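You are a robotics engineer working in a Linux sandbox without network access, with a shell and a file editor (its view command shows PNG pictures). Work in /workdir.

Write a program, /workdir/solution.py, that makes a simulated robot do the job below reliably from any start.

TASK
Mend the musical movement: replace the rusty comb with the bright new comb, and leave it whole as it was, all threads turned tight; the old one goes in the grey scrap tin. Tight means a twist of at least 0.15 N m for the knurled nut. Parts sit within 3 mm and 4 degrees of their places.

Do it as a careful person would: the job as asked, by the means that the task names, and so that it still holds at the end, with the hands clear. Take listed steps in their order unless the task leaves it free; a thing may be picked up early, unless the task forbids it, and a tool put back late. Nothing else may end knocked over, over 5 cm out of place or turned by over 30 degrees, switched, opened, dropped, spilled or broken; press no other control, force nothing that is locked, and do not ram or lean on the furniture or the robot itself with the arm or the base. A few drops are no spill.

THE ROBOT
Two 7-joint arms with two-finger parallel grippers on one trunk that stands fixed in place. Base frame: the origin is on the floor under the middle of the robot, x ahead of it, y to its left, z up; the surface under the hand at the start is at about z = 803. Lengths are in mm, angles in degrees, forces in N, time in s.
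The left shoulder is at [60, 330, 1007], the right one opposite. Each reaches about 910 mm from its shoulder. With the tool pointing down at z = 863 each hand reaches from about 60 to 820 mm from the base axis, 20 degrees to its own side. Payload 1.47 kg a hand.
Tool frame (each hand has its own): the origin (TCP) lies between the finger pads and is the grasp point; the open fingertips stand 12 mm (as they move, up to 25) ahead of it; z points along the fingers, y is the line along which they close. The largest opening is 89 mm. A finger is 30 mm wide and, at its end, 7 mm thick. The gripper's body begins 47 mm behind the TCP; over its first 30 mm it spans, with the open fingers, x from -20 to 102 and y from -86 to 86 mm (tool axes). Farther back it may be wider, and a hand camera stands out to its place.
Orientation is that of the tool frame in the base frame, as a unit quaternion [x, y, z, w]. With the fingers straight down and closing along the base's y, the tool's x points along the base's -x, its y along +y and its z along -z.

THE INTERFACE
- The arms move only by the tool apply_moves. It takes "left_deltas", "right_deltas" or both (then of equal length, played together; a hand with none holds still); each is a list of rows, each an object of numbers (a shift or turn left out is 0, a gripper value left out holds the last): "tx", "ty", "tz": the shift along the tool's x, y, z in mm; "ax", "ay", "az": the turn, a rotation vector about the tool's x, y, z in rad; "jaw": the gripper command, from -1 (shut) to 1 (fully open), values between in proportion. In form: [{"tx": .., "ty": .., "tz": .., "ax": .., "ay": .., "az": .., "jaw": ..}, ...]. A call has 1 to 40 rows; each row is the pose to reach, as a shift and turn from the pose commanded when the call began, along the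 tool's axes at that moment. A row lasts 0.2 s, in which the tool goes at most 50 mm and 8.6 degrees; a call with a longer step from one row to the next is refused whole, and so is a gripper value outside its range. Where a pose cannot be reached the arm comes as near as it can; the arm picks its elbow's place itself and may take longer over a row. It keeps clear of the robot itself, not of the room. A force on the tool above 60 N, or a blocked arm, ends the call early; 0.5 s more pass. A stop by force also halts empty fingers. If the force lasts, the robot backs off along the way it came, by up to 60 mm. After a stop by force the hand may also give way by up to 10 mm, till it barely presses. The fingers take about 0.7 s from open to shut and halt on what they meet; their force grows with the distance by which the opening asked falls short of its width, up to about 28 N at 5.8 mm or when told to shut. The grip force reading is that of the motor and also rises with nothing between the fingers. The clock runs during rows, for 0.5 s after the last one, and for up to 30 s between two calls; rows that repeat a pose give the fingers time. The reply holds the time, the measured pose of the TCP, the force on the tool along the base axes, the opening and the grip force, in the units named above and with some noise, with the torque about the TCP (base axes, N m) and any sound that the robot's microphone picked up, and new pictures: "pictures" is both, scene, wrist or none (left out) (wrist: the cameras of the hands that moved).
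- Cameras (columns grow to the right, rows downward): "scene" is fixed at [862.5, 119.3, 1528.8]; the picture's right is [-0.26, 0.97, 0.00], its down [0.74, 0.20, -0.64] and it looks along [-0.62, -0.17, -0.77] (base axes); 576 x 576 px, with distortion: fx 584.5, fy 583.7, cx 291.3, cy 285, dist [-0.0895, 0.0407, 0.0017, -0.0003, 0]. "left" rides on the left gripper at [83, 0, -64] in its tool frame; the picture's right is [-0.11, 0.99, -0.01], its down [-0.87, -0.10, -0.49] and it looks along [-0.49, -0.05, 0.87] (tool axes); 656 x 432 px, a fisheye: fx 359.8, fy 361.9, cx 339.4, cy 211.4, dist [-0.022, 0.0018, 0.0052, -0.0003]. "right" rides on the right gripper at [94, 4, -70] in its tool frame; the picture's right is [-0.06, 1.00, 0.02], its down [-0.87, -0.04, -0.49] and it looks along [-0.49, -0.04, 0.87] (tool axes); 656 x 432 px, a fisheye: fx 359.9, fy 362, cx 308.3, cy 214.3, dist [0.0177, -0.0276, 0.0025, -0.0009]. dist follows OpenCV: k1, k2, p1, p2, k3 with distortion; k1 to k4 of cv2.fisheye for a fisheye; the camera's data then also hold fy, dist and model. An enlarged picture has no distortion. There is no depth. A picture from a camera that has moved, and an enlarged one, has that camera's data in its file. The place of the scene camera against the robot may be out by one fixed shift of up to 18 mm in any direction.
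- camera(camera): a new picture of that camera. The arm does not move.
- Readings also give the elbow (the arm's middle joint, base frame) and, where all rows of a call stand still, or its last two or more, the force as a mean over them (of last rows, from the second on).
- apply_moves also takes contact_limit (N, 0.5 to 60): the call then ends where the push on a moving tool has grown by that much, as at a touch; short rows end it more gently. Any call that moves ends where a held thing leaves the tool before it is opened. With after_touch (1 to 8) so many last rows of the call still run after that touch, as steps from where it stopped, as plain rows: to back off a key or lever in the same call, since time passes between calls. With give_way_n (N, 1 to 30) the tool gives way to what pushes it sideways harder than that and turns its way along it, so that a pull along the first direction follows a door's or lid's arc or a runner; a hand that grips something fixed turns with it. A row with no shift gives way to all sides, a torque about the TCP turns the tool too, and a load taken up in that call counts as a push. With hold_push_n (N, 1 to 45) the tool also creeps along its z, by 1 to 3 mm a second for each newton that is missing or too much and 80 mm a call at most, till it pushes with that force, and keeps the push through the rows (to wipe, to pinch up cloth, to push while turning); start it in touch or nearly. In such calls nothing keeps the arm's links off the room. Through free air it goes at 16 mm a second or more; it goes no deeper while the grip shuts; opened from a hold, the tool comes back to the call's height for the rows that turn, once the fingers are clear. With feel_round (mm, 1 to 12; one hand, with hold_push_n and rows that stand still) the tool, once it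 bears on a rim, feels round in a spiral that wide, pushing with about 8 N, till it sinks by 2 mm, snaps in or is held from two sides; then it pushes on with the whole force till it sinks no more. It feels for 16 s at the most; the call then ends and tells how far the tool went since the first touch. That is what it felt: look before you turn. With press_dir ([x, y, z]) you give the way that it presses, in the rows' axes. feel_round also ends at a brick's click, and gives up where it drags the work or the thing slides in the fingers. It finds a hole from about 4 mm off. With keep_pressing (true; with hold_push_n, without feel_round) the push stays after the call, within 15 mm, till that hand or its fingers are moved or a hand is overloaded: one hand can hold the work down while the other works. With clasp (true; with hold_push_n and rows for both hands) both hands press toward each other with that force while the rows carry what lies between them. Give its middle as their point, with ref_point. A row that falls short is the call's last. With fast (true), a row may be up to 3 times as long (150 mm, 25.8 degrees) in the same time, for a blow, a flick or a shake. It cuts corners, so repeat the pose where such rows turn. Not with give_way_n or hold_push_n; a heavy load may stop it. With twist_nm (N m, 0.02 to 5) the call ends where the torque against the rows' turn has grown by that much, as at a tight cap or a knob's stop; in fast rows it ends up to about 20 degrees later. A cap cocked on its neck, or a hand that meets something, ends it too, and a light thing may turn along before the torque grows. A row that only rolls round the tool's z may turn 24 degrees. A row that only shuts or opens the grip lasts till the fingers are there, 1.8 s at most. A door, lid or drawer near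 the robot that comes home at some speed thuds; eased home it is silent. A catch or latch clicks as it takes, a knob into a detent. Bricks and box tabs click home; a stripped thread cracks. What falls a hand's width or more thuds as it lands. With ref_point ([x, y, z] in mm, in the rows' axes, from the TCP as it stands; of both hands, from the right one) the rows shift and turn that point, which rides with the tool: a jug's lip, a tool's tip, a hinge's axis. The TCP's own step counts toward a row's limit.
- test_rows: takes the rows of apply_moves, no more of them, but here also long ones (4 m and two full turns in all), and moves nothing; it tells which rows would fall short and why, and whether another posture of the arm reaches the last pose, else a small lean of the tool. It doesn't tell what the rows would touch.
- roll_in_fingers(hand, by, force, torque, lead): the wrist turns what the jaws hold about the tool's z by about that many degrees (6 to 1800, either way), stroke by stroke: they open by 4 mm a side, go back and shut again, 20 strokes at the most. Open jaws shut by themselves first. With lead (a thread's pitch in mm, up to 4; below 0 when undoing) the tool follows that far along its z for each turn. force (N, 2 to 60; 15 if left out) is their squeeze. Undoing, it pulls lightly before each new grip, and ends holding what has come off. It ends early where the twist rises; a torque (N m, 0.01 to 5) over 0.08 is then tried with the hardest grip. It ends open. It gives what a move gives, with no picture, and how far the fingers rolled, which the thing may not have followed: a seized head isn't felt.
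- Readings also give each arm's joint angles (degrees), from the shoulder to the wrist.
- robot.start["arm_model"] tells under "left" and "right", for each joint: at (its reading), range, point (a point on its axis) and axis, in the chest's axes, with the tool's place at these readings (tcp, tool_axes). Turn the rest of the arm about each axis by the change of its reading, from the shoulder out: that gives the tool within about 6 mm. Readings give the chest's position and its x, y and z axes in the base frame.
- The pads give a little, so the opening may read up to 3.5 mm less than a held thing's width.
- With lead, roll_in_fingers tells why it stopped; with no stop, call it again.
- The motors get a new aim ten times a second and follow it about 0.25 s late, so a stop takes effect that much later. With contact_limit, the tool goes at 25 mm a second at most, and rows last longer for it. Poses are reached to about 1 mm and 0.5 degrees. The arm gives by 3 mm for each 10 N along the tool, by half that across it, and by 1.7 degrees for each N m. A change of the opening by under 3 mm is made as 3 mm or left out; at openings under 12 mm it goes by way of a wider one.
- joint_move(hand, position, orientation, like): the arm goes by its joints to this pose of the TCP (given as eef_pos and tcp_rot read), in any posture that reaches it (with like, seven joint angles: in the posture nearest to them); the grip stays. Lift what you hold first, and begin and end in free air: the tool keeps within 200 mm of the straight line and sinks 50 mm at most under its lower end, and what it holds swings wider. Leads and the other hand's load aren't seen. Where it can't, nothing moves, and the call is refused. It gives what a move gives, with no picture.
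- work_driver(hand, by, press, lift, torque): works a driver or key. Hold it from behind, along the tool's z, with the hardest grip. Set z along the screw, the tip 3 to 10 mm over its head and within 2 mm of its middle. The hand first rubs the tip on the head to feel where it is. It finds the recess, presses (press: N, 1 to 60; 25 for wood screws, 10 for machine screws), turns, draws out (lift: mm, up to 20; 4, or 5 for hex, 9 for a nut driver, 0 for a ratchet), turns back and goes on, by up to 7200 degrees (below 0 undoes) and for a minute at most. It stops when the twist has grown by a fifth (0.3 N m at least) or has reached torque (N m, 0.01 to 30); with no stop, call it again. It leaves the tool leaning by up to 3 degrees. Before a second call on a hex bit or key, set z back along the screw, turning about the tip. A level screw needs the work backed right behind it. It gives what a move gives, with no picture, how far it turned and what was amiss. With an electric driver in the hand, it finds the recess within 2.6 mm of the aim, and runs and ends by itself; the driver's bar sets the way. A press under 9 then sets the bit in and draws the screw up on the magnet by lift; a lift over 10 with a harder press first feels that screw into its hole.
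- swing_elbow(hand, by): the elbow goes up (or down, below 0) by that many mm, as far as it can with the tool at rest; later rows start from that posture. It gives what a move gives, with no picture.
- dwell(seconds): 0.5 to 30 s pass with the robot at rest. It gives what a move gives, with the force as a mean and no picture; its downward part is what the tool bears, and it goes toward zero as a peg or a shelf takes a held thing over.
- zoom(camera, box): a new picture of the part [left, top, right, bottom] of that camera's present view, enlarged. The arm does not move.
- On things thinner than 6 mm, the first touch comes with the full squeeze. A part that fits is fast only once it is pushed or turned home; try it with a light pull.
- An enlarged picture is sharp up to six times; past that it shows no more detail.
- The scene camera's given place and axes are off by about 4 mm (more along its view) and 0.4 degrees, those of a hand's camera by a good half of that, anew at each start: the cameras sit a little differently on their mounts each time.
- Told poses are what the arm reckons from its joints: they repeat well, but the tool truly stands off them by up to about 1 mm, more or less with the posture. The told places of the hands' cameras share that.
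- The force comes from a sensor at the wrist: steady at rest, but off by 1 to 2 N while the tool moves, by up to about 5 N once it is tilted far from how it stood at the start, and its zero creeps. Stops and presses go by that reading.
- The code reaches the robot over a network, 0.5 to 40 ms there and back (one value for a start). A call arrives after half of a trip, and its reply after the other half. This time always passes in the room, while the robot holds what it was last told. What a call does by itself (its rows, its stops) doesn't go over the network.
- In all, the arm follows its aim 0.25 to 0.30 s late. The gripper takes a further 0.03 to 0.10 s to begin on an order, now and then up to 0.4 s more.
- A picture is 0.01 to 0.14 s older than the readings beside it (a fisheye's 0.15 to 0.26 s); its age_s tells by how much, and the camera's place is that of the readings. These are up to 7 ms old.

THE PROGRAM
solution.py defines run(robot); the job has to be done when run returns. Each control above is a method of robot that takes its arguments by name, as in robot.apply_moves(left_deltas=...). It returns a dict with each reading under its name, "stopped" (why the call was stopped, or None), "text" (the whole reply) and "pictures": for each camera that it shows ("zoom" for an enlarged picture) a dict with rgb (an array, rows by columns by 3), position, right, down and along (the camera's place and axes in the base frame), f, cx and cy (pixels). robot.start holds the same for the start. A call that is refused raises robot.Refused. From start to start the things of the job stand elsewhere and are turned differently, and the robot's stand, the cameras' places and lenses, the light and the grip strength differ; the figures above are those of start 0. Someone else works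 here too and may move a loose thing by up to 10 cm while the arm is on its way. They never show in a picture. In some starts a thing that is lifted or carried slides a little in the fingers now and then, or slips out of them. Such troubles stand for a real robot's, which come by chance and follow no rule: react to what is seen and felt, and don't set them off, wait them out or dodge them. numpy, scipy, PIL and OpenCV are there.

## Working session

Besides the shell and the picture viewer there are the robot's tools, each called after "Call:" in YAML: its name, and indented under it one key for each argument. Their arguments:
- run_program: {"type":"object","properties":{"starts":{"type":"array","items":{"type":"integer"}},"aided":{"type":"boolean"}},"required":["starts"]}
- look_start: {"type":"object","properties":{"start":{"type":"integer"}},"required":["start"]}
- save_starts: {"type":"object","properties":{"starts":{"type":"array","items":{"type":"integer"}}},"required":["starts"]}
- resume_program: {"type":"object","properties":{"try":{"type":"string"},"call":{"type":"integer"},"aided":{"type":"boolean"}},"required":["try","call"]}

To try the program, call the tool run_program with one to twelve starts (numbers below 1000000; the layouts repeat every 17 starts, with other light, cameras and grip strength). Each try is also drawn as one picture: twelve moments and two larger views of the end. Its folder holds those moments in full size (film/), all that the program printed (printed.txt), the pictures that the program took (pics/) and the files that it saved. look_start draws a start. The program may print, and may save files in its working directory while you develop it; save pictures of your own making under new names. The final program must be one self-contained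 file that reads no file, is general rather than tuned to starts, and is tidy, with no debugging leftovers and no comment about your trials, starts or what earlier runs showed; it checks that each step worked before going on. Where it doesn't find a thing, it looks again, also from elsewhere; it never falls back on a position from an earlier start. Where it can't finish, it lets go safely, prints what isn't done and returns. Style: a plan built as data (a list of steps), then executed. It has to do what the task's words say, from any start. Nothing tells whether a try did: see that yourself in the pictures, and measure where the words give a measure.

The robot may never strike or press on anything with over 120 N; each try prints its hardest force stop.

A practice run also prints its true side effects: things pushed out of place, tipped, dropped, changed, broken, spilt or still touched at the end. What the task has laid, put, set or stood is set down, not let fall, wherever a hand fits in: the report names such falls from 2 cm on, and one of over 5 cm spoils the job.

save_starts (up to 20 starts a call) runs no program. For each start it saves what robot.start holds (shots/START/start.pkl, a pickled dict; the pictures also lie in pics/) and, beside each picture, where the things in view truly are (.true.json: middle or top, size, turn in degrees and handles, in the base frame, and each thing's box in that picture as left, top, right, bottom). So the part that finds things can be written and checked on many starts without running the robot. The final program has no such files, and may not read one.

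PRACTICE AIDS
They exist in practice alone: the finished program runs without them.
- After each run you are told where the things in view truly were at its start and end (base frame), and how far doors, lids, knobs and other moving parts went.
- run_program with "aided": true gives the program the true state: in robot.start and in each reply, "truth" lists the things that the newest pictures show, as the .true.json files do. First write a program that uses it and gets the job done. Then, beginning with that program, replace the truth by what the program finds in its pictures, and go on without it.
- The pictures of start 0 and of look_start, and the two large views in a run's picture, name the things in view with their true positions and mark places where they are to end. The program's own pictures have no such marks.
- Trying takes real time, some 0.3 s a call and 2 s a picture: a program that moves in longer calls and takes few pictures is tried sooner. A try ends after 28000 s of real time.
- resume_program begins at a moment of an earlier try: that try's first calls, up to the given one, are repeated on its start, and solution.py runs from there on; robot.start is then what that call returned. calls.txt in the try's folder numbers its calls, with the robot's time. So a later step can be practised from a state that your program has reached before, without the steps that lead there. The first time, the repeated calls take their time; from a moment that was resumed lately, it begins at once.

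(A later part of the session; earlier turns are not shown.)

```bash
cd /workdir && cp -r dev/parts /tmp/parts_v1; cut -c1-150 runs/012_start0/log.txt
```

```text
0 STEP find the things on the table t 0.0 real 0 cpu 0
11   lens left [-0.78 -2.05 -0.94]
22   lens right [-1.6   0.93  0.  ]
22   discover scrap tin True (407.3 -113.1 803.0 y24.8 t0.0)
22   discover new comb True (326.2 -14.7 803.0 y-134.2 t0.0)
22   discover movement True (545.2 32.0 802.8 y-135.6 t0.0)
22 STEP feel the height of the table t 35.5 real 59 cpu 24
25 STEP measure the movement t 69.4 real 78 cpu 24
29   measure True ['0.75', '0.74', '0.81'] 0.9919486238147753 (543.1 30.7 804.4 y-136.4 t0.0)
29 STEP take off the cover t 81.8 real 95 cpu 32
32   see movement True 0.76 (543.7 30.0 804.1 y-136.4 t0.0) hue -1.05 
32   see cover True 0.72 (544.3 29.9 825.7 y-136.4 t0.0) hue -1.11 local (-0.3 0.5 0.0 y-0.0 t0.0)
41   grip cover left 18.4 w 18.5 roll 15 tilt 0 stretch 517 dz -0.6
44   see cover True 0.69 (672.9 191.2 815.9 y-136.2 t0.4) hue -1.42 inhand (-0.9 -0.2 86.8 y119.4 t0.5)
49   lower cover -0.5 (672.0 192.0 804.4 y-136.4 t0.0)
52   see cover True 0.60 (671.1 192.4 804.4 y-136.3 t0.0) hue -1.27 
52 STEP undo the first nut t 127.2 real 139 cpu 37
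55   see movement True 0.84 (541.2 29.4 803.9 y-136.6 t0.0) hue -1.11 
55   see first nut True 0.83 0.90 0.24 0.27 (505.7 28.4 861.4 y-136.6 t0.0) hue -1.35 local (-0.0 0.0 0.1 y-0.0 t0.0)
64   grip first nut left 22.8 w 22.3 roll -132 tilt 0 stretch 479 dz -0.4
117 STEP set the first nut aside t 233.6 real 274 cpu 39
119   see first nut True 0.94 (531.3 149.0 818.0 y127.3 t0.3) hue -1.61 inhand (2.2 0.4 26.8 y-125.7 t0.5)
124   lower first nut -0.6 (528.0 150.0 804.4 y127.4 t0.0)
127   see first nut True 0.85 (527.4 149.8 804.4 y127.4 t0.0) hue -1.54 
127 STEP undo the second nut t 248.3 real 292 cpu 40
130   see movement True 0.89 (540.4 29.6 803.7 y-136.7 t0.0) hue -1.06 
130   see second nut True 0.87 0.87 0.82 0.29 (543.4 64.9 861.0 y-136.7 t0.0) hue -1.37 local (0.0 0.0 -0.1 y0.0 t0.0)
136   grip second nut left 22.3 w 22.3 roll -132 tilt 0 stretch 492 dz 0.1
194 STEP set the second nut aside t 357.1 real 440 cpu 41
196   see second nut True 0.89 (384.3 29.3 824.6 y43.0 t0.1) hue -1.32 inhand (1.4 0.3 26.5 y-120.3 t0.2)
201   lower second nut -0.9 (384.0 30.0 804.4 y43.3 t0.0)
204   see second nut True 0.76 (384.3 28.4 804.4 y43.3 t0.0) hue -1.38 
204 STEP take off the clamp bar t 374.9 real 463 cpu 42
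209   see movement True 0.87 (541.9 30.1 803.8 y-135.9 t0.1) hue -1.08 
209   see clamp bar True 0.82 (525.6 47.0 853.7 y-135.9 t0.1) hue -1.14 local (0.0 -0.0 -0.0 y0.0 t0.0)
218   grip clamp bar right 15.2 w 15.1 roll 5 tilt 0 stretch 536 dz -0.1
221   see clamp bar True 0.93 (449.3 88.7 816.5 y-147.2 t0.4) hue -1.38 inhand (-0.5 0.3 24.9 y179.9 t0.4)
224   lower clamp bar -1.0 (450.0 90.0 804.4 y-147.9 t0.0)
227   see clamp bar True 0.91 (450.7 90.8 804.1 y-147.8 t0.0) hue -1.32 
227 STEP put the rusty comb in the tin t 414.9 real 498 cpu 43
230   see movement True 0.89 (541.9 29.9 803.8 y-135.9 t0.1) hue -0.97 
230   see rusty comb True 0.83 (525.5 46.9 842.5 y-135.9 t0.1) hue -0.60 local (0.0 0.0 -0.0 y0.0 t0.0)
237   grip rusty comb right 20.7 w 20.5 roll 5 tilt 0 stretch 535 dz 0.0
240   see rusty comb True 0.92 (405.3 -107.4 836.6 y-156.3 t0.7) hue -0.56 inhand (-0.0 -0.3 27.8 y-179.6 t0.3)
240   see scrap tin True 0.79 (408.4 -114.3 805.2 y23.6 t0.0) hue 0.32 
245   lower rusty comb -0.4 (406.0 -108.8 808.2 y-156.4 t0.0)
248   see rusty comb True 0.91 (406.3 -109.3 807.8 y-156.1 t0.0) hue -0.63 
248 STEP fit the new comb t 447.2 real 530 cpu 45
251   see new comb True 0.93 (325.0 -16.0 804.1 y-133.9 t0.0) hue 0.12 
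260   grip new comb right 20.7 w 20.5 roll -4 tilt 0 stretch 342 dz 0.2
263   see new comb True 0.93 (524.4 47.4 882.8 y-135.2 t0.8) hue 0.14 inhand (-1.0 -0.1 28.4 y-179.8 t0.5)
263   see movement True 0.94 (541.6 30.0 803.8 y-135.9 t0.1) hue -1.09 
268   lower new comb 0.1 (525.2 46.9 842.5 y-135.9 t0.1)
271   see movement True 0.89 (541.7 29.9 803.9 y-135.9 t0.2) hue -0.95 
271   see new comb True 0.88 (525.4 46.8 842.7 y-135.9 t0.2) hue 0.14 local (0.0 0.0 0.0 y0.0 t0.0)
271 STEP put the clamp bar back t 479.7 real 561 cpu 46
274   see clamp bar True 0.93 (450.7 90.8 804.0 y-147.8 t0.0) hue -1.33 
279   grip clamp bar right 15.2 w 15.1 roll -15 tilt 0 stretch 503 dz 0.2
282   see clamp bar True 0.86 (525.6 45.8 882.7 y-135.6 t0.7) hue -1.20 inhand (-0.4 0.2 25.2 y-179.8 t0.4)
282   see movement True 0.93 (541.6 30.2 804.0 y-135.9 t0.2) hue -1.12 
287   lower clamp bar -0.0 (525.4 47.1 853.9 y-135.9 t0.2)
290   see movement True 0.87 (541.7 30.1 804.0 y-135.9 t0.2) hue -1.06 
290   see clamp bar True 0.75 (525.4 47.0 854.0 y-135.9 t0.2) hue -1.16 local (0.0 -0.0 -0.0 y0.0 t0.0)
290 STEP put the second nut on its stud t 507.1 real 587 cpu 48
293   see second nut True 0.86 (386.0 30.9 804.4 y43.3 t0.0) hue -1.40 
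302   grip second nut right 22.1 w 22.3 roll -5 tilt 0 stretch 417 dz -0.3
305   see second nut True 0.91 (544.1 66.5 882.5 y44.3 t0.8) hue -1.29 inhand (0.7 -0.1 26.4 y0.0 t0.2)
305   see movement True 0.90 (541.7 30.7 804.1 y-135.9 t0.2) hue -1.07 
310   lower second nut 4.3 (544.4 66.0 861.6 y44.1 t0.2)
313   see movement True 0.81 (541.6 29.9 804.2 y-135.7 t0.2) hue -1.01 
313   see second nut True 0.22 0.88 0.88 0.88 (544.1 65.2 865.4 y-135.7 t0.2) hue -1.30 local (0.0 -0.0 3.8 y0.0 t0.0)
313 STEP tighten the second nut t 538.9 real 621 cpu 50
318   see movement True 0.84 (539.9 30.1 804.0 y-135.8 t0.2) hue -0.93 
318   see second nut True 0.89 0.89 0.89 0.92 (542.6 65.5 865.2 y-135.8 t0.2) hue -0.50 local (0.0 -0.0 3.8 y0.0 t0.0)
326   grip second nut left 22.3 w 22.3 roll 132 tilt 0 stretch 492 dz -0.2
385   see movement True 0.87 (540.8 30.9 803.7 y-136.1 t0.2) hue -1.04 
385   see second nut True 0.79 0.88 0.24 0.24 (543.7 66.2 861.3 y-136.1 t0.2) hue -0.87 local (0.0 -0.0 0.2 y0.0 t0.0)
385 STEP put the first nut on its stud t 679.4 real 812 cpu 53
388   see first nut True 0.87 (527.3 148.9 804.4 y127.4 t0.0) hue -1.52 
397   grip first nut left 22.8 w 22.3 roll -11 tilt 0 stretch 431 dz 0.2
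400   see first nut True 0.93 (505.7 28.4 883.6 y119.0 t1.0) hue -1.42 inhand (0.5 0.2 27.0 y-160.0 t0.9)
400   see movement True 0.82 (541.4 28.9 803.6 y-136.1 t0.1) hue -1.16 
405   lower first nut 11.2 (506.1 27.5 861.1 y118.9 t0.1)
408   see first nut True 0.93 (506.2 27.8 883.3 y119.0 t0.2) hue -1.38 inhand (0.5 0.7 27.2 y-160.0 t1.2)
408   see movement True 0.85 (541.3 28.6 803.5 y-136.1 t0.1) hue -1.14 
413   lower first nut 4.3 (506.0 27.3 861.0 y118.9 t0.1)
416   see movement True 0.79 (540.9 29.4 803.4 y-136.7 t0.1) hue -1.12 
416   see first nut True 0.90 0.90 0.90 0.87 (505.5 28.3 864.6 y-136.7 t0.1) hue -1.38 local (-0.0 -0.0 3.7 y0.0 t0.0)
416 STEP tighten the first nut t 723.3 real 858 cpu 57
419   see movement True 0.86 (539.9 31.0 803.3 y-136.7 t0.1) hue -0.98 
419   see first nut True 0.77 0.77 0.77 0.80 (504.6 30.0 864.6 y-136.7 t0.1) hue -0.64 local (0.0 -0.0 3.8 y0.0 t0.0)
425   grip first nut left 22.3 w 22.3 roll 132 tilt 0 stretch 479 dz -0.3
526   see movement False 0.21 0.21 0.28 0.22 (539.9 31.0 803.3 y-136.7 t0.1) hue -0.91 
528   see movement True 0.89 (537.6 14.2 804.4 y-164.9 t0.0) hue -1.13 
528 STEP put the cover back t 904.5 real 1104 cpu 62
531   see cover True 0.65 (671.6 192.5 804.5 y-136.7 t0.0) hue -1.21 
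536   grip cover left 18.4 w 18.5 roll -4 tilt 0 stretch 566 dz 0.5
539   see cover True 0.71 (538.8 12.6 886.3 y-165.0 t0.4) hue -1.38 inhand (-0.0 0.3 87.7 y121.1 t0.8)
539   see movement True 0.84 (538.2 12.7 804.3 y-165.0 t0.1) hue -0.97 
544   lower cover 0.7 (538.2 12.7 825.9 y-165.0 t0.1)
547   see movement True 0.76 (538.2 12.8 804.1 y-164.9 t0.1) hue -0.87 
547   see cover True 0.74 (538.9 12.8 825.7 y-164.4 t0.0) hue -1.17 local (-0.7 0.2 -0.0 y0.5 t0.1)
547 STEP take the hands away t 941.6 real 1142 cpu 66
549 END t 948.6 real 1146 cpu 66
```

View /workdir/runs/012_start0/film.png

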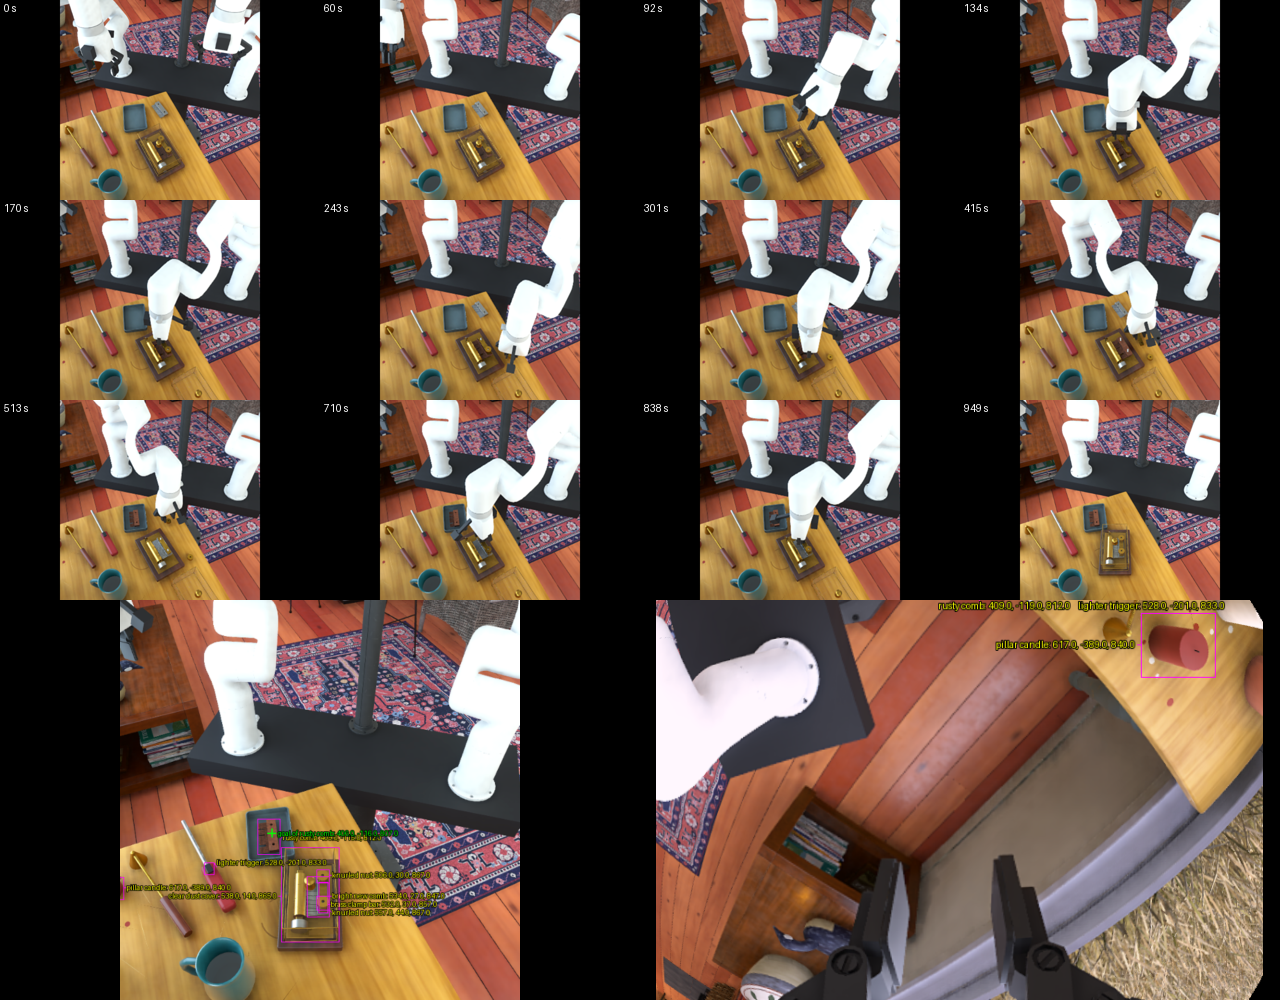

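```bash
cd /workdir; ls; ls runs; wc -l dev/parts/*; cat dev/parts/80_mender.py
```

```text
dev
pics
runs
shots
solution.py
start0
002_start0
004_start0
005_start0
006_start0
007_start0
008_start0
009_start0
010_start0
010_start1
010_start2
010_start3
011_start106
011_start107
011_start109
011_start110
011_start112
011_start114
011_start115
011_start116
011_start117
011_start118
012_start0
   91 dev/parts/10_geometry.py
  163 dev/parts/30_camera.py
  171 dev/parts/35_arm.py
   99 dev/parts/40_things.py
   86 dev/parts/50_table.py
  204 dev/parts/60_bench.py
   54 dev/parts/70_reach.py
  365 dev/parts/80_mender.py
   48 dev/parts/90_plan.py
 1281 total


# ----------------------------------------------------------------- the work

SURVEY_ROUNDS = (((440, 100), (750, 100), (720, 320), (470, 320)),
                 ((330, 40), (600, 20), (620, 480), (330, 480)))
PITCH, STROKE = 0.8, 264.0
TIGHT = 0.24                # N m, with a margin over the 0.15 that are asked for
FEELING_ROUND = [(0, 0), (0, 0), (1.4, 0), (-1.4, 0), (0, 1.4), (0, -1.4), (2.6, 0), (-2.6, 0)]


class Mender:
    """The skills that the steps of the plan call on."""

    def __init__(self, robot):
        self.arms = [Arm(robot, side) for side in ("left", "right")]
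        self.bench = Bench()

    # Moving about

    def rest(self, arm):
        if not arm.resting:
            arm.move(arm.drawn_in(arm.aim.at_height(max(arm.aim.p[2], ROUGH_TABLE_HEIGHT + 190))))
            arm.move(arm.pose_at([300, 420 * arm.outward, ROUGH_TABLE_HEIGHT + 350, -100 * arm.outward, 0, 0]))
            arm.resting = True

    def use(self, arm):
        for other in self.arms:
            if other is not arm:
                self.rest(other)
        arm.resting = False

    def nearest_arm(self, point):
        return min(self.arms, key=lambda arm: (not arm.held, np.linalg.norm(point - arm.shoulder)))

    def travel(self, arm, goal):
        """Brings the hand and its load to a pose, or as near above it as the things there allow."""
        self.use(arm)
        table, relief = self.bench.table, self.bench.relief(12)
        load = [arm.held.local(lattice(arm.held.limits, 13))] if arm.held else []
        points = np.concatenate([hand_points(arm.opening), *load])
        way = [arm.aim] + arm.line(arm.aim, goal, 22)
        needs = np.array([pose.p[2] + max(0, 12 - table.clearance(relief, pose(points))) for pose in way])
        arch = np.minimum(np.maximum.accumulate(needs), np.maximum.accumulate(needs[::-1])[::-1])
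        way = [pose.at_height(z) for pose, z in zip(way, ndimage.maximum_filter1d(arch, 3))]
        way = [arm.aim] + [arm.drawn_in(pose, FULL_STRETCH + 3) for pose in
                           (way[0], *way, way[-1], *[goal.at_height(needs[-1])] * 3)]
        arm.follow([pose for a, b in zip(way, way[1:]) for pose in arm.line(a, b, 30)])

    # Looking

    def overlook(self, arm, point, radius):
        """A view from higher up of the table around a point."""
        point = np.array([point[0], point[1], self.bench.table.z])
        pose = Pose(point + UP * 190, arm.aim.R) if arm.held else arm.camera_over(point + UP * 300)
        self.travel(arm, arm.drawn_in(pose))
        return arm.look(point + grid([-radius, radius], [-radius, radius], [20]))

    def search(self, thing):
        """Looks for a thing that is not where it was, in widening steps."""
        bench, last = self.bench, thing.pose
        thing.rest_at(level([*last.p[:2], bench.table.z], last.yaw))
        start, turns = thing.pose, 60 if thing is bench.movement else 180
        for offset in sorted(grid([0, -150, 150], [0, -150, 150], [0]), key=np.linalg.norm):
            guess = start.shifted(offset)
            view = self.overlook(self.nearest_arm(guess.p), guess.p, 110 + 0.6 * thing.limits[1, 0])
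            if bench.recognise(view, thing, [guess], 125, turns):
                return
        raise Trouble(f"the {thing.name} is not to be seen")

    def locate(self, arm, thing):
        """Looks at a thing from where the hand is; tells whether it is seen there, else searches for it."""
        bench = self.bench
        base = thing.carrier or thing
        view = arm.look(base.pose(grid(*(base.limits + [[-18, -18, 0], [18, 18, 0]]).T)))
        if not bench.recognise(view, base):
            self.search(base)
        elif base is thing or bench.recognise_seated(view, thing):
            return True
        else:
            raise Trouble(f"the {thing.name} is not seen in its place")
        return False

    def survey(self):
        bench, comb, views = self.bench, self.bench.parts["new comb"], []
        for stations in SURVEY_ROUNDS:
            for arm in self.arms:
                self.use(arm)
                arm.set_jaws(FULL_OPENING)
                shots = []
                for x, y in stations:
                    arm.move(arm.drawn_in(arm.camera_over([x, y * arm.outward, ROUGH_TABLE_HEIGHT + 430])))
                    shots.append((arm.look(), arm.pose))
                views += arm.calibrate(*zip(*shots))
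            if all(bench.discover(views, thing, ROUGH_TABLE_HEIGHT) for thing in (bench.tin, comb)):
                z = 0.3 * bench.triangulate(views, bench.tin) + 0.7 * bench.triangulate(views, comb)
                if bench.discover(views, bench.movement, z):
                    bench.table = Table(views, z, (bench.movement, bench.tin, comb))
                    return bench.lay_table_at(z)
        raise Trouble("the movement, the new comb and the tin are not all to be seen")

    def touch_table(self):
        bench, probe = self.bench, Thing("fingertip", NUT)
        choice = choose(bench, probe, self.arms, grips(probe, False)[:1], bench.free_spots(probe))
        if not choice:
            raise Trouble("no bare table is within reach")
        arm, grip, spot = choice
        arm.set_jaws(15)
        self.travel(arm, (spot @ grip).shifted(UP * 18))
        if not arm.feel(UP * (bench.table.z - 12 + tips_ahead(15) - arm.pose.p[2]), 3):
            bench.table.shun(spot.p)
            raise Trouble("the table is not where it seemed to be")
        bench.lay_table_at(arm.pose.p[2] - tips_ahead(arm.opening))

    def measure_movement(self):
        movement = self.bench.movement
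        for offset in ([0, 0, 0], [-40, 0, 0], [0, 40, 0]):
            if self.bench.measure_movement(self.overlook(self.nearest_arm(movement.pose.p), movement.pose.p + offset, 125)):
                return
        raise Trouble("the movement is not seen clearly")

    # Taking and putting

    def reach_over(self, thing, plan_grip):
        """Brings open fingers over a thing, until it is seen right under them."""
        for _ in range(6):
            arm, grip = plan_grip()
            self.use(arm)
            arm.set_jaws(thing.shape.grip[2])
            expected = thing.pose
            self.travel(arm, expected @ grip)
            if self.locate(arm, thing) and expected.distance_to(thing.pose) < 8:
                return arm, thing.pose @ grip
        raise Trouble(f"the {thing.name} is not seen under the fingers")

    def line_up(self, arm, tool):
        above = tool.at_height(arm.aim.p[2])
        arm.move(above)
        arm.settle(above)

    def close_on(self, arm, thing, tool):
        self.line_up(arm, tool)
        if arm.feel(UP * (tool.p[2] - arm.pose.p[2]), 4):
            if arm.pose.p[2] > tool.p[2] + 2.5:
                raise Trouble(f"the fingers met something on their way to the {thing.name}")
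            tool = tool.at_height(max(tool.p[2], arm.pose.p[2] + 0.6))
        arm.settle(tool)
        arm.set_jaws(0)
        if not -3.5 < arm.opening - thing.width < 2.5:
            raise Trouble(f"the fingers did not close on the {thing.name}")

    def lift(self, arm, thing):
        """Draws a gripped thing straight up, clear of the studs or the table."""
        movement = self.bench.movement
        top = movement.pose.p[2] + (STUD_TOP + 4) * movement.scale[2] if thing.carrier is movement else thing.pose.p[2] + 6
        thing.rest_at(thing.pose, arm)
        arm.held = thing
        for _ in range(3):
            if not arm.feel(UP * max(1, top - thing.pose.p[2]), 7, 3):
                return
        raise Trouble(f"the {thing.name} does not come free")

    def take(self, thing, goals):
        """Picks a thing up for these goals; it goes by way of the table where one grip cannot do."""
        bench = self.bench

        def direct():
            return choose(bench, thing, self.arms, grips(thing, False), goals(thing))

        def plan_grip():
            choice = direct() or choose(bench, thing, self.arms, grips(thing, True), self.halfway(thing))
            if not choice:
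                raise Trouble(f"the {thing.name} is out of reach")
            return choice[:2]

        for _ in range(3):
            if thing.carrier not in self.arms:
                arm, tool = self.reach_over(thing, plan_grip)
                self.close_on(arm, thing, tool)
                self.lift(arm, thing)
            arm = thing.carrier
            if choose(bench, thing, [arm], [(0, thing.local.inverse())], goals(thing)):
                return arm
            self.set_down(arm, self.halfway)
        raise Trouble(f"the {thing.name} cannot be brought within reach of its place")

    def halfway(self, thing):
        """Free spots that cost the less, the better both arms reach them."""
        return [(R, points, costs + 5 * np.maximum(
            0, np.max([np.linalg.norm((points - arm.shoulder)[:, :2], axis=1) for arm in self.arms], 0) - 660))
            for R, points, costs in self.bench.free_spots(thing)]

    def carry_over(self, arm, goals, host=None):
        """Brings a held thing over a goal, with its grip and the host seen afresh; gives its pose there."""
        bench, thing = self.bench, arm.held
        for _ in range(5):
            choice = choose(bench, thing, [arm], [(0, thing.local.inverse())], goals(thing))
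            if not choice:
                raise Trouble(f"no place for the {thing.name} is within reach")
            _, grip, goal = choice
            self.travel(arm, goal @ grip)
            view = arm.look(np.concatenate([t.pose(grid(*(t.limits + [[-14], [14]]).T)) for t in (thing, host or thing)]))
            if not bench.recognise_held(view, thing) and host is bench.movement:
                raise Trouble(f"the {thing.name} is not seen clearly between the fingers")
            if not host:
                return goal
            expected = host.pose
            if not bench.recognise(view, host):
                self.search(host)
            elif expected.distance_to(host.pose) < 10:
                return host.pose @ expected.inverse() @ goal
        raise Trouble(f"the {host.name} is not seen under the hand")

    def lower(self, arm, goal):
        """Lowers the held thing until it bears on something; gives its height over the goal."""
        thing = arm.held
        self.line_up(arm, goal @ thing.local.inverse())
        met = arm.feel(UP * (goal.p[2] - 5 - thing.pose.p[2]), 3)
        return thing.pose.p[2] - goal.p[2] if met else -np.inf

    def let_go(self, arm, pose, carrier=None):
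        thing, arm.held = arm.held, None
        thing.rest_at(pose, carrier)
        arm.set_jaws(thing.shape.grip[2])
        self.travel(arm, arm.aim)

    def set_down(self, arm, goals):
        thing = arm.held
        for _ in range(4):
            goal = self.carry_over(arm, goals)
            if abs(self.lower(arm, goal)) < 8:
                self.let_go(arm, goal)
                self.locate(arm, thing)
                return
            self.bench.table.shun(goal.p)
        raise Trouble(f"no firm place is found for the {thing.name}")

    # Turning the nuts

    def grip_nut(self, nut, roll):
        """Grips a nut on its stud, with the wrist rolled so that a whole stroke lies ahead."""
        def plan_grip():
            arm = self.nearest_arm(nut.pose.p)
            tip = UP * (NUT.grip[0] + tips_ahead(nut.width))
            return arm, nut.pose.inverse() @ downward(nut.pose.p + tip, arm.bearing(nut.pose.p) + roll)

        arm, tool = self.reach_over(nut, plan_grip)
        self.close_on(arm, nut, tool)
        return arm, tool

    def regrip(self, arm, nut, tool):
        arm.set_jaws(nut.width + 9)
        back = arm.screwing(arm.roll(tool) - arm.roll(arm.aim), 23.5, 0)
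        arm.follow(back + arm.line(back[-1], tool, 5))
        arm.settle(tool)
        arm.set_jaws(0)
        if not -3.5 < arm.opening - nut.width < 2.5:
            raise Trouble(f"the fingers did not close on the {nut.name}")

    def unscrew(self, name):
        nut = self.bench.parts[name]
        if nut.carrier is not self.bench.movement:
            return
        arm, tool = self.grip_nut(nut, -STROKE / 2)
        arm.move(arm.aim.shifted(-UP * 2.8))      # pressed down, the movement does not turn along
        arm.follow(arm.screwing(60, 6, PITCH))
        arm.move(arm.aim.shifted(UP * 2.8))
        for _ in range(14):
            arm.follow(arm.screwing(STROKE / 2 - arm.roll(arm.aim), 23.5, PITCH))
            end = arm.aim
            if not arm.feel(UP * 4, 3, 0.6):
                nut.rest_at(nut.pose.at_height(arm.pose.p[2] - tips_ahead(nut.width) - NUT.grip[0]), nut.carrier)
                return self.lift(arm, nut)
            arm.move(end)
            tool = tool.at_height(end.p[2])
            self.regrip(arm, nut, tool)
        raise Trouble(f"the {name} does not come off")

    def tighten(self, name):
        nut, movement = self.bench.parts[name], self.bench.movement
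        arm, tool = self.grip_nut(nut, STROKE / 2)
        lowest = tool.p[2] - nut.local.p[2] + nut.seat.p[2]
        for _ in range(14):
            arm.move(arm.aim.shifted(-UP))
            seated = arm.play(arm.screwing(-STROKE, 12, PITCH), twist_nm=0.07)
            tool = tool.at_height(max(lowest, tool.p[2] - PITCH * STROKE / 360))
            self.regrip(arm, nut, tool)
            if seated and self.pull_tight(arm):
                nut.rest_at(movement.pose @ nut.seat, movement)
                arm.set_jaws(NUT.grip[2])
                self.travel(arm, arm.aim)
                if self.locate(arm, nut) and nut.local.p[2] > nut.seat.p[2] + 2:
                    raise Trouble(f"the {name} is fast but not down on the bar")
                return
            if seated:
                self.regrip(arm, nut, tool)
        raise Trouble(f"the {name} does not come tight")

    def pull_tight(self, arm):
        """Turns a seated nut on in small steps, pressing the movement down, until the twist is reached."""
        arm.move(arm.aim.shifted(-UP * 2.8))
        slack = arm.reading("moment")[2]
        for _ in range(24):
            arm.follow(arm.screwing(-4, 4, PITCH) * 3)
            if abs(arm.reading("moment")[2] - slack) >= TIGHT:
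                return True
        return False

    # Whole steps

    def parking(self, thing):
        """Free spots; a nut leaves the best one for the clamp bar, which needs more room."""
        bench, bar = self.bench, self.bench.parts["clamp bar"]
        spots = bench.free_spots(thing)
        kept = thing.shape is NUT and bar.carrier and choose(bench, bar, self.arms, grips(bar, False), bench.free_spots(bar))
        return [(R, points, costs + 300 * (outside(points, kept[2], bar.limits) < 42))
                for R, points, costs in spots] if kept else spots

    def set_aside(self, name):
        self.set_down(self.take(self.bench.parts[name], self.parking), self.parking)

    def scrap(self, name):
        bench, comb = self.bench, self.bench.parts[name]
        arm = self.take(comb, bench.spots_in_tin)
        goal = self.carry_over(arm, bench.spots_in_tin, bench.tin)
        if not -8 < self.lower(arm, goal) < 10:
            raise Trouble(f"the {name} does not come down on the floor of the tin")
        self.let_go(arm, level([*goal.p[:2], comb.corners()[:, 2].min()], goal.yaw))
        self.locate(arm, comb)
        if outside(comb.corners(), bench.tin.pose, bench.tin.limits).max() > 0:
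            raise Trouble(f"the {name} does not lie in the tin")

    def fit(self, name):
        bench, part = self.bench, self.bench.parts[name]
        arm = self.take(part, bench.seats)
        for offset in FEELING_ROUND:
            seat = self.carry_over(arm, bench.seats, bench.movement)
            height = self.lower(arm, seat.shifted(arm.aim.R @ [*offset, 0] * [1, 1, 0]))
            if -4 < height < (7.0 if part.shape is NUT else 2.0):
                self.let_go(arm, bench.movement.pose @ part.seat, bench.movement)
                self.locate(arm, part)
                return
            arm.feel(UP * max(2, bench.movement.pose.p[2] + STUD_TOP * part.scale[2] + 4 - part.pose.p[2]), 7, 3)
        raise Trouble(f"the {name} does not go down onto its seat")

    def withdraw(self):
        for arm in self.arms:
            self.rest(arm)

    def recover(self):
        """Frees the hands after something went wrong; what is still held stays in hand."""
        for arm in self.arms:
            if arm.held and arm.opening < 0.5 * arm.held.width:
                arm.held.rest_at(level([*arm.held.pose.p[:2], self.bench.table.z], arm.held.pose.yaw))
                arm.held = None
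            if not arm.held:
                arm.set_jaws(max(arm.opening, 34))
            if self.bench.table and not arm.resting:
                self.travel(arm, arm.aim)

    def give_up(self):
        for arm in self.arms:
            if arm.held:
                self.set_down(arm, self.bench.free_spots)
        self.withdraw()
```

```bash
cd /workdir; cat dev/parts/35_arm.py dev/parts/90_plan.py dev/parts/10_geometry.py
```

```text
# --------------------------------------------------------------------- arms

FULL_OPENING = 89.0
WRIST_BEHIND, WRIST_ASIDE = 247.0, 76.0     # from the TCP to the middle of the wrist
EASY_STRETCH, FULL_STRETCH = 630.0, 640.0   # from the shoulder to the middle of the wrist
FULL_ROLL = 160.0
ROW_KEYS = ("tx", "ty", "tz", "ax", "ay", "az")
FINGER_EDGES = np.concatenate([edge * [1, side, 1] for side in (-1, 1) for edge in (
    segment([14.6, 52.6, 9.6], [14.6, 52.6, -2.4], 0.7), segment([14.6, 47.5, 11.2], [14.6, 50.5, 11.2], 0.5),
    segment([9.6, 44.4, 10.3], [-10.4, 44.4, 10.3], 1), segment([-14.0, 44.4, 5.6], [-14.0, 44.4, -14.4], 1.5))])


def hand_boxes(opening):
    """The room that fingers, camera and wrist take, in the tool frame."""
    pad, tip = opening / 2, tips_ahead(opening)
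    return [box(-x, x, side * (pad + inner), side * (pad + outer), back, tip - front) for side in (-1, 1)
            for x, inner, outer, back, front in ((15, 0, 8, tip - 38, 0), (10, 0, 15, tip - 45, 15),
                                                 (16, -3, 26, -60, 36), (18, -8, 42, -77, 52))
            ] + [box(-22, 24, -60, 60, -80, -44), box(-62, 45, -64, 64, -250, -77), box(58, 118, -32, 32, -130, -44)]


def tips_ahead(opening):
    """How far the fingertips stand ahead of the TCP."""
    return np.interp(opening, [0, 15, 22, 32, 50, 70, 89], [23.1, 23.6, 23.6, 23.2, 21.4, 17.8, 12.0])


class Arm:
    """One arm with its camera, moved by poses in the base frame."""

    def __init__(self, robot, side):
        self.robot, self.side = robot, side
        self.shoulder = np.add(robot.start["chest position"], robot.start["arm_model"][side]["point"][0])
        self.outward = np.sign(self.shoulder[1])
        self.note(robot.start)
        self.aim, self.held, self.resting = self.pose, None, False
        self.lens = View(robot.start["pictures"][side])
        self.lens.pose = self.pose.inverse() @ self.lens.pose
        self.lens_error = np.zeros(3)

    def note(self, reply):
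        self.reply = reply
        self.pose = Pose(self.reading("eef_pos"), Rotation.from_quat(self.reading("tcp_rot")).as_matrix())
        self.opening = self.reading("opening")

    def reading(self, name):
        return self.reply[f"{self.side}_{name}"]

    def bearing(self, p):
        return heading(np.subtract(p[:2], self.shoulder[:2]))

    def stretch(self, pose):
        """The least distance from shoulder to wrist that this tool pose needs."""
        axis = pose.R[:, 2]
        to_wrist = pose.p - WRIST_BEHIND * axis - self.shoulder
        return np.hypot(to_wrist @ axis, np.linalg.norm(np.cross(to_wrist, axis), axis=-1) - WRIST_ASIDE)

    def drawn_in(self, pose, limit=EASY_STRETCH):
        """The pose, shifted level toward the shoulder until it is within reach."""
        inward = unit((self.shoulder - pose.p) * [1, 1, 0])
        for _ in range(8):
            pose = pose.shifted(inward * max(0.0, self.stretch(pose) - limit))
        return pose

    def coordinates(self, pose):
        """Position, roll of the wrist from the middle of its range, and tilt of a tool pose."""
        yaw, tilt = pose.spin()
        return np.r_[pose.p, wrap(yaw - self.bearing(pose.p)), tilt]

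    def pose_at(self, c):
        tilt = Rotation.from_rotvec([c[4], c[5], 0], degrees=True).as_matrix()
        return Pose(c[:3], tilt @ downward(c[:3], c[3] + self.bearing(c)).R)

    def roll(self, pose):
        return self.coordinates(pose)[3]

    def line(self, start, goal, step):
        """Poses, one to a row, on a way that keeps the wrist within its range."""
        a, b = self.coordinates(start), self.coordinates(goal)
        poses = [self.pose_at(a + (b - a) * t) for t in np.linspace(0, 1, 7)]
        fastest = 6 * max(u.angle_to(v) for u, v in zip(poses, poses[1:]))
        count = int(np.ceil(max(start.distance_to(goal) / step, fastest / 7.5, 1)))
        return [self.pose_at(a + (b - a) * k / count) for k in range(1, count + 1)]

    def screwing(self, degrees, pace, pitch):
        """Poses that roll the tool, counterclockwise from above, and follow a thread."""
        angles = np.linspace(0, degrees, int(np.ceil(max(abs(degrees) / pace, 1))) + 1)[1:]
        return [self.aim @ level([0, 0, -pitch * angle / 360], -angle) for angle in angles]

    def camera_over(self, point):
        """The tool pose in which the camera looks down from a point."""
        tool = downward([0, 0, 0], self.bearing(point), 30)
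        return tool.shifted(point - tool(self.lens.pose.p))

    def play(self, poses, opening=None, **options):
        """Runs through the poses; tells why the move was stopped, or None."""
        for begin in range(0, len(poses), 40):
            chunk, rows, turned = poses[begin:begin + 40], [], np.zeros(3)
            for pose in chunk:
                step = self.aim.inverse() @ pose
                short = Rotation.from_matrix(step.R).as_rotvec()
                turned = short - 2 * np.pi * unit(short) if np.linalg.norm(short - turned) > np.pi else short
                rows.append(dict(zip(ROW_KEYS, np.round(np.r_[step.p, turned], 5).tolist())))
            if opening is not None:
                rows[0]["jaw"] = float(np.clip(2 * opening / FULL_OPENING - 1, -1, 1))
            self.note(self.robot.apply_moves(**{f"{self.side}_deltas": rows}, **options))
            stopped, goal = self.reply["stopped"], chunk[-1]
            if not stopped and (self.pose.distance_to(goal) > 8 or self.pose.angle_to(goal) > 4):
                stopped = "the arm fell short"
            unturned = self.aim.angle_to(goal) < 0.05 and self.pose.angle_to(goal) < 0.8
            self.aim = Pose(self.pose.p, goal.R if unturned else self.pose.R) if stopped else goal
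            self.check_grip()
            if stopped:
                return stopped
        return None

    def check_grip(self):
        if self.held and self.opening < 0.5 * self.held.width:
            raise Trouble(f"the {self.held.name} slipped out of the fingers")

    def follow(self, poses, **options):
        stopped = self.play(poses, **options)
        if stopped:
            raise Trouble(f"the {self.side} arm was stopped: {stopped}")

    def move(self, goal, step=35.0, **options):
        self.follow(self.line(self.aim, goal, step) + [goal] * 2, **options)

    def feel(self, shift, limit, step=2.0):
        """Shifts the tool until it meets something; tells whether it did."""
        return bool(self.play(self.line(self.aim, self.aim.shifted(shift), step), contact_limit=limit))

    def set_jaws(self, opening):
        self.play([self.aim], opening)

    def settle(self, goal):
        """Trims the pose until the fingertips stand where they should."""
        tips = [0, 0, 20]
        for _ in range(3):
            error = goal(tips) - self.pose(tips)
            if np.linalg.norm(error * [1, 1, 0.5]) < 0.3:
                break
            self.follow([self.aim.shifted(error)] * 2)
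        self.aim = Pose(goal.p, self.aim.R)

    def view_of(self, picture):
        hand = [(self.pose, limits + [[-1], [1]]) for limits in hand_boxes(self.opening)]
        return View(picture, self.pose.R @ self.lens_error, hand)

    def look(self, points=None):
        """A picture of the hand's camera, enlarged around these points."""
        if points is None:
            return self.view_of(self.robot.camera(camera=self.side)["pictures"][self.side])
        pixels = self.lens.project(self.pose.inverse()(points))[0]
        low = np.clip(pixels.min(0) - 8, 0, self.lens.size - 110)
        high = np.clip(pixels.max(0) + 8, low + 110, self.lens.size)
        frame = np.r_[low, high].round().astype(int).tolist()
        return self.view_of(self.robot.zoom(camera=self.side, box=frame)["pictures"]["zoom"])

    def calibrate(self, views, poses):
        """Finds where the camera truly sits from where it sees the open fingers."""
        whole, trials = [View(view.picture) for view in views], []
        for guess in grid([-2, 2], [0], [-4, 0, 4]):
            shift, share = fit_edges(lambda d: [(v, pose(FINGER_EDGES - guess - d), ()) for v, pose in zip(whole, poses)],
                                     [3, 3, 3], (4, 2.5, 1.5, 0.8, 0.6))
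            trials.append((share, guess + shift))
        share, self.lens_error = max(trials, key=first)
        if share < 0.55:
            raise Trouble(f"the {self.side} camera does not show its fingers clearly")
        return [View(view.picture, pose.R @ self.lens_error, view.hand) for view, pose in zip(views, poses)]


# ----------------------------------------------------------------- the plan

PLAN = [
    ("find the things on the table", Mender.survey),
    ("feel the height of the table", Mender.touch_table),
    ("measure the movement", Mender.measure_movement),
    ("take off the cover", Mender.set_aside, "cover"),
    ("undo the first nut", Mender.unscrew, "first nut"),
    ("set the first nut aside", Mender.set_aside, "first nut"),
    ("undo the second nut", Mender.unscrew, "second nut"),
    ("set the second nut aside", Mender.set_aside, "second nut"),
    ("take off the clamp bar", Mender.set_aside, "clamp bar"),
    ("put the rusty comb in the tin", Mender.scrap, "rusty comb"),
    ("fit the new comb", Mender.fit, "new comb"),
    ("put the clamp bar back", Mender.fit, "clamp bar"),
    ("put the second nut on its stud", Mender.fit, "second nut"),
    ("tighten the second nut", Mender.tighten, "second nut"),
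    ("put the first nut on its stud", Mender.fit, "first nut"),
    ("tighten the first nut", Mender.tighten, "first nut"),
    ("put the cover back", Mender.fit, "cover"),
    ("take the hands away", Mender.withdraw),
]
ATTEMPTS = 3


def carry_out(robot, mender, title, skill, *arguments):
    """Tries one step a few times; tells whether it worked."""
    for attempt in range(ATTEMPTS):
        try:
            if attempt:
                mender.recover()
            skill(mender, *arguments)
            return True
        except (Trouble, robot.Refused) as trouble:
            print(f"{title}: {trouble}")
    return False


def run(robot):
    mender = Mender(robot)
    for index, step in enumerate(PLAN):
        if not carry_out(robot, mender, *step):
            carry_out(robot, mender, "let go", Mender.give_up)
            print("Not done:", "; ".join(title for title, *_ in PLAN[index:]))
            return
    print("The movement is mended.")

# ---------------------------------------------------------------- geometry

UP = np.array([0.0, 0.0, 1.0])


class Trouble(Exception):
    """A step did not work out."""


def first(entry):
    return entry[0]


def wrap(angle):
    return (angle + 180.0) % 360.0 - 180.0


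def heading(v):
    return np.degrees(np.arctan2(v[1], v[0]))


def unit(v):
    return v / np.maximum(np.linalg.norm(v, axis=-1, keepdims=True), 1e-9)


def turn(axis, degrees):
    return Rotation.from_euler(axis, degrees, degrees=True).as_matrix()


def grid(*axes):
    """All combinations of the given values, one to a row."""
    return np.stack(np.meshgrid(*axes, indexing="ij"), -1).reshape(-1, len(axes)).astype(float)


class Pose:
    """A frame given by its origin p and its axes R."""

    def __init__(self, p=(0, 0, 0), R=None):
        self.p = np.array(p, float)
        self.R = np.eye(3) if R is None else np.array(R, float)

    def __matmul__(self, other):
        return Pose(self.p + self.R @ other.p, self.R @ other.R)

    def __call__(self, points):
        return np.asarray(points, float) @ self.R.T + self.p

    def inverse(self):
        return Pose(-self.R.T @ self.p, self.R.T)

    def shifted(self, by):
        return Pose(self.p + by, self.R)

    def at_height(self, z):
        return Pose([self.p[0], self.p[1], z], self.R)

    def angle_to(self, other):
        return np.degrees(Rotation.from_matrix(self.R.T @ other.R).magnitude())

    def distance_to(self, other):
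        return np.linalg.norm(self.p - other.p)

    def spin(self):
        """A tool's orientation as a yaw while pointing down, followed by a tilt about a level axis."""
        axis = np.cross(-UP, self.R[:, 2])
        tilt = unit(axis) * np.arcsin(min(1.0, np.linalg.norm(axis)))
        return heading(Rotation.from_rotvec(-tilt).apply(self.R[:, 0])), np.degrees(tilt[:2])

    @property
    def yaw(self):
        return heading(self.R[:, 0])

    @property
    def tilt(self):
        """The angle between the z axis and the vertical, whichever way up."""
        return np.degrees(np.arccos(min(1.0, abs(self.R[2, 2]))))


def nudge(values):
    """A small shift and turn, the turn as a rotation vector in degrees."""
    return Pose(values[:3], Rotation.from_rotvec(values[3:6], degrees=True).as_matrix())


def level(p, yaw):
    return Pose(p, turn("z", yaw))


def downward(p, yaw, lean=0.0):
    """A tool pose with the camera toward yaw and the fingers leaning that way."""
    return Pose(p, turn("z", yaw) @ turn("x", 180) @ turn("y", lean))
```

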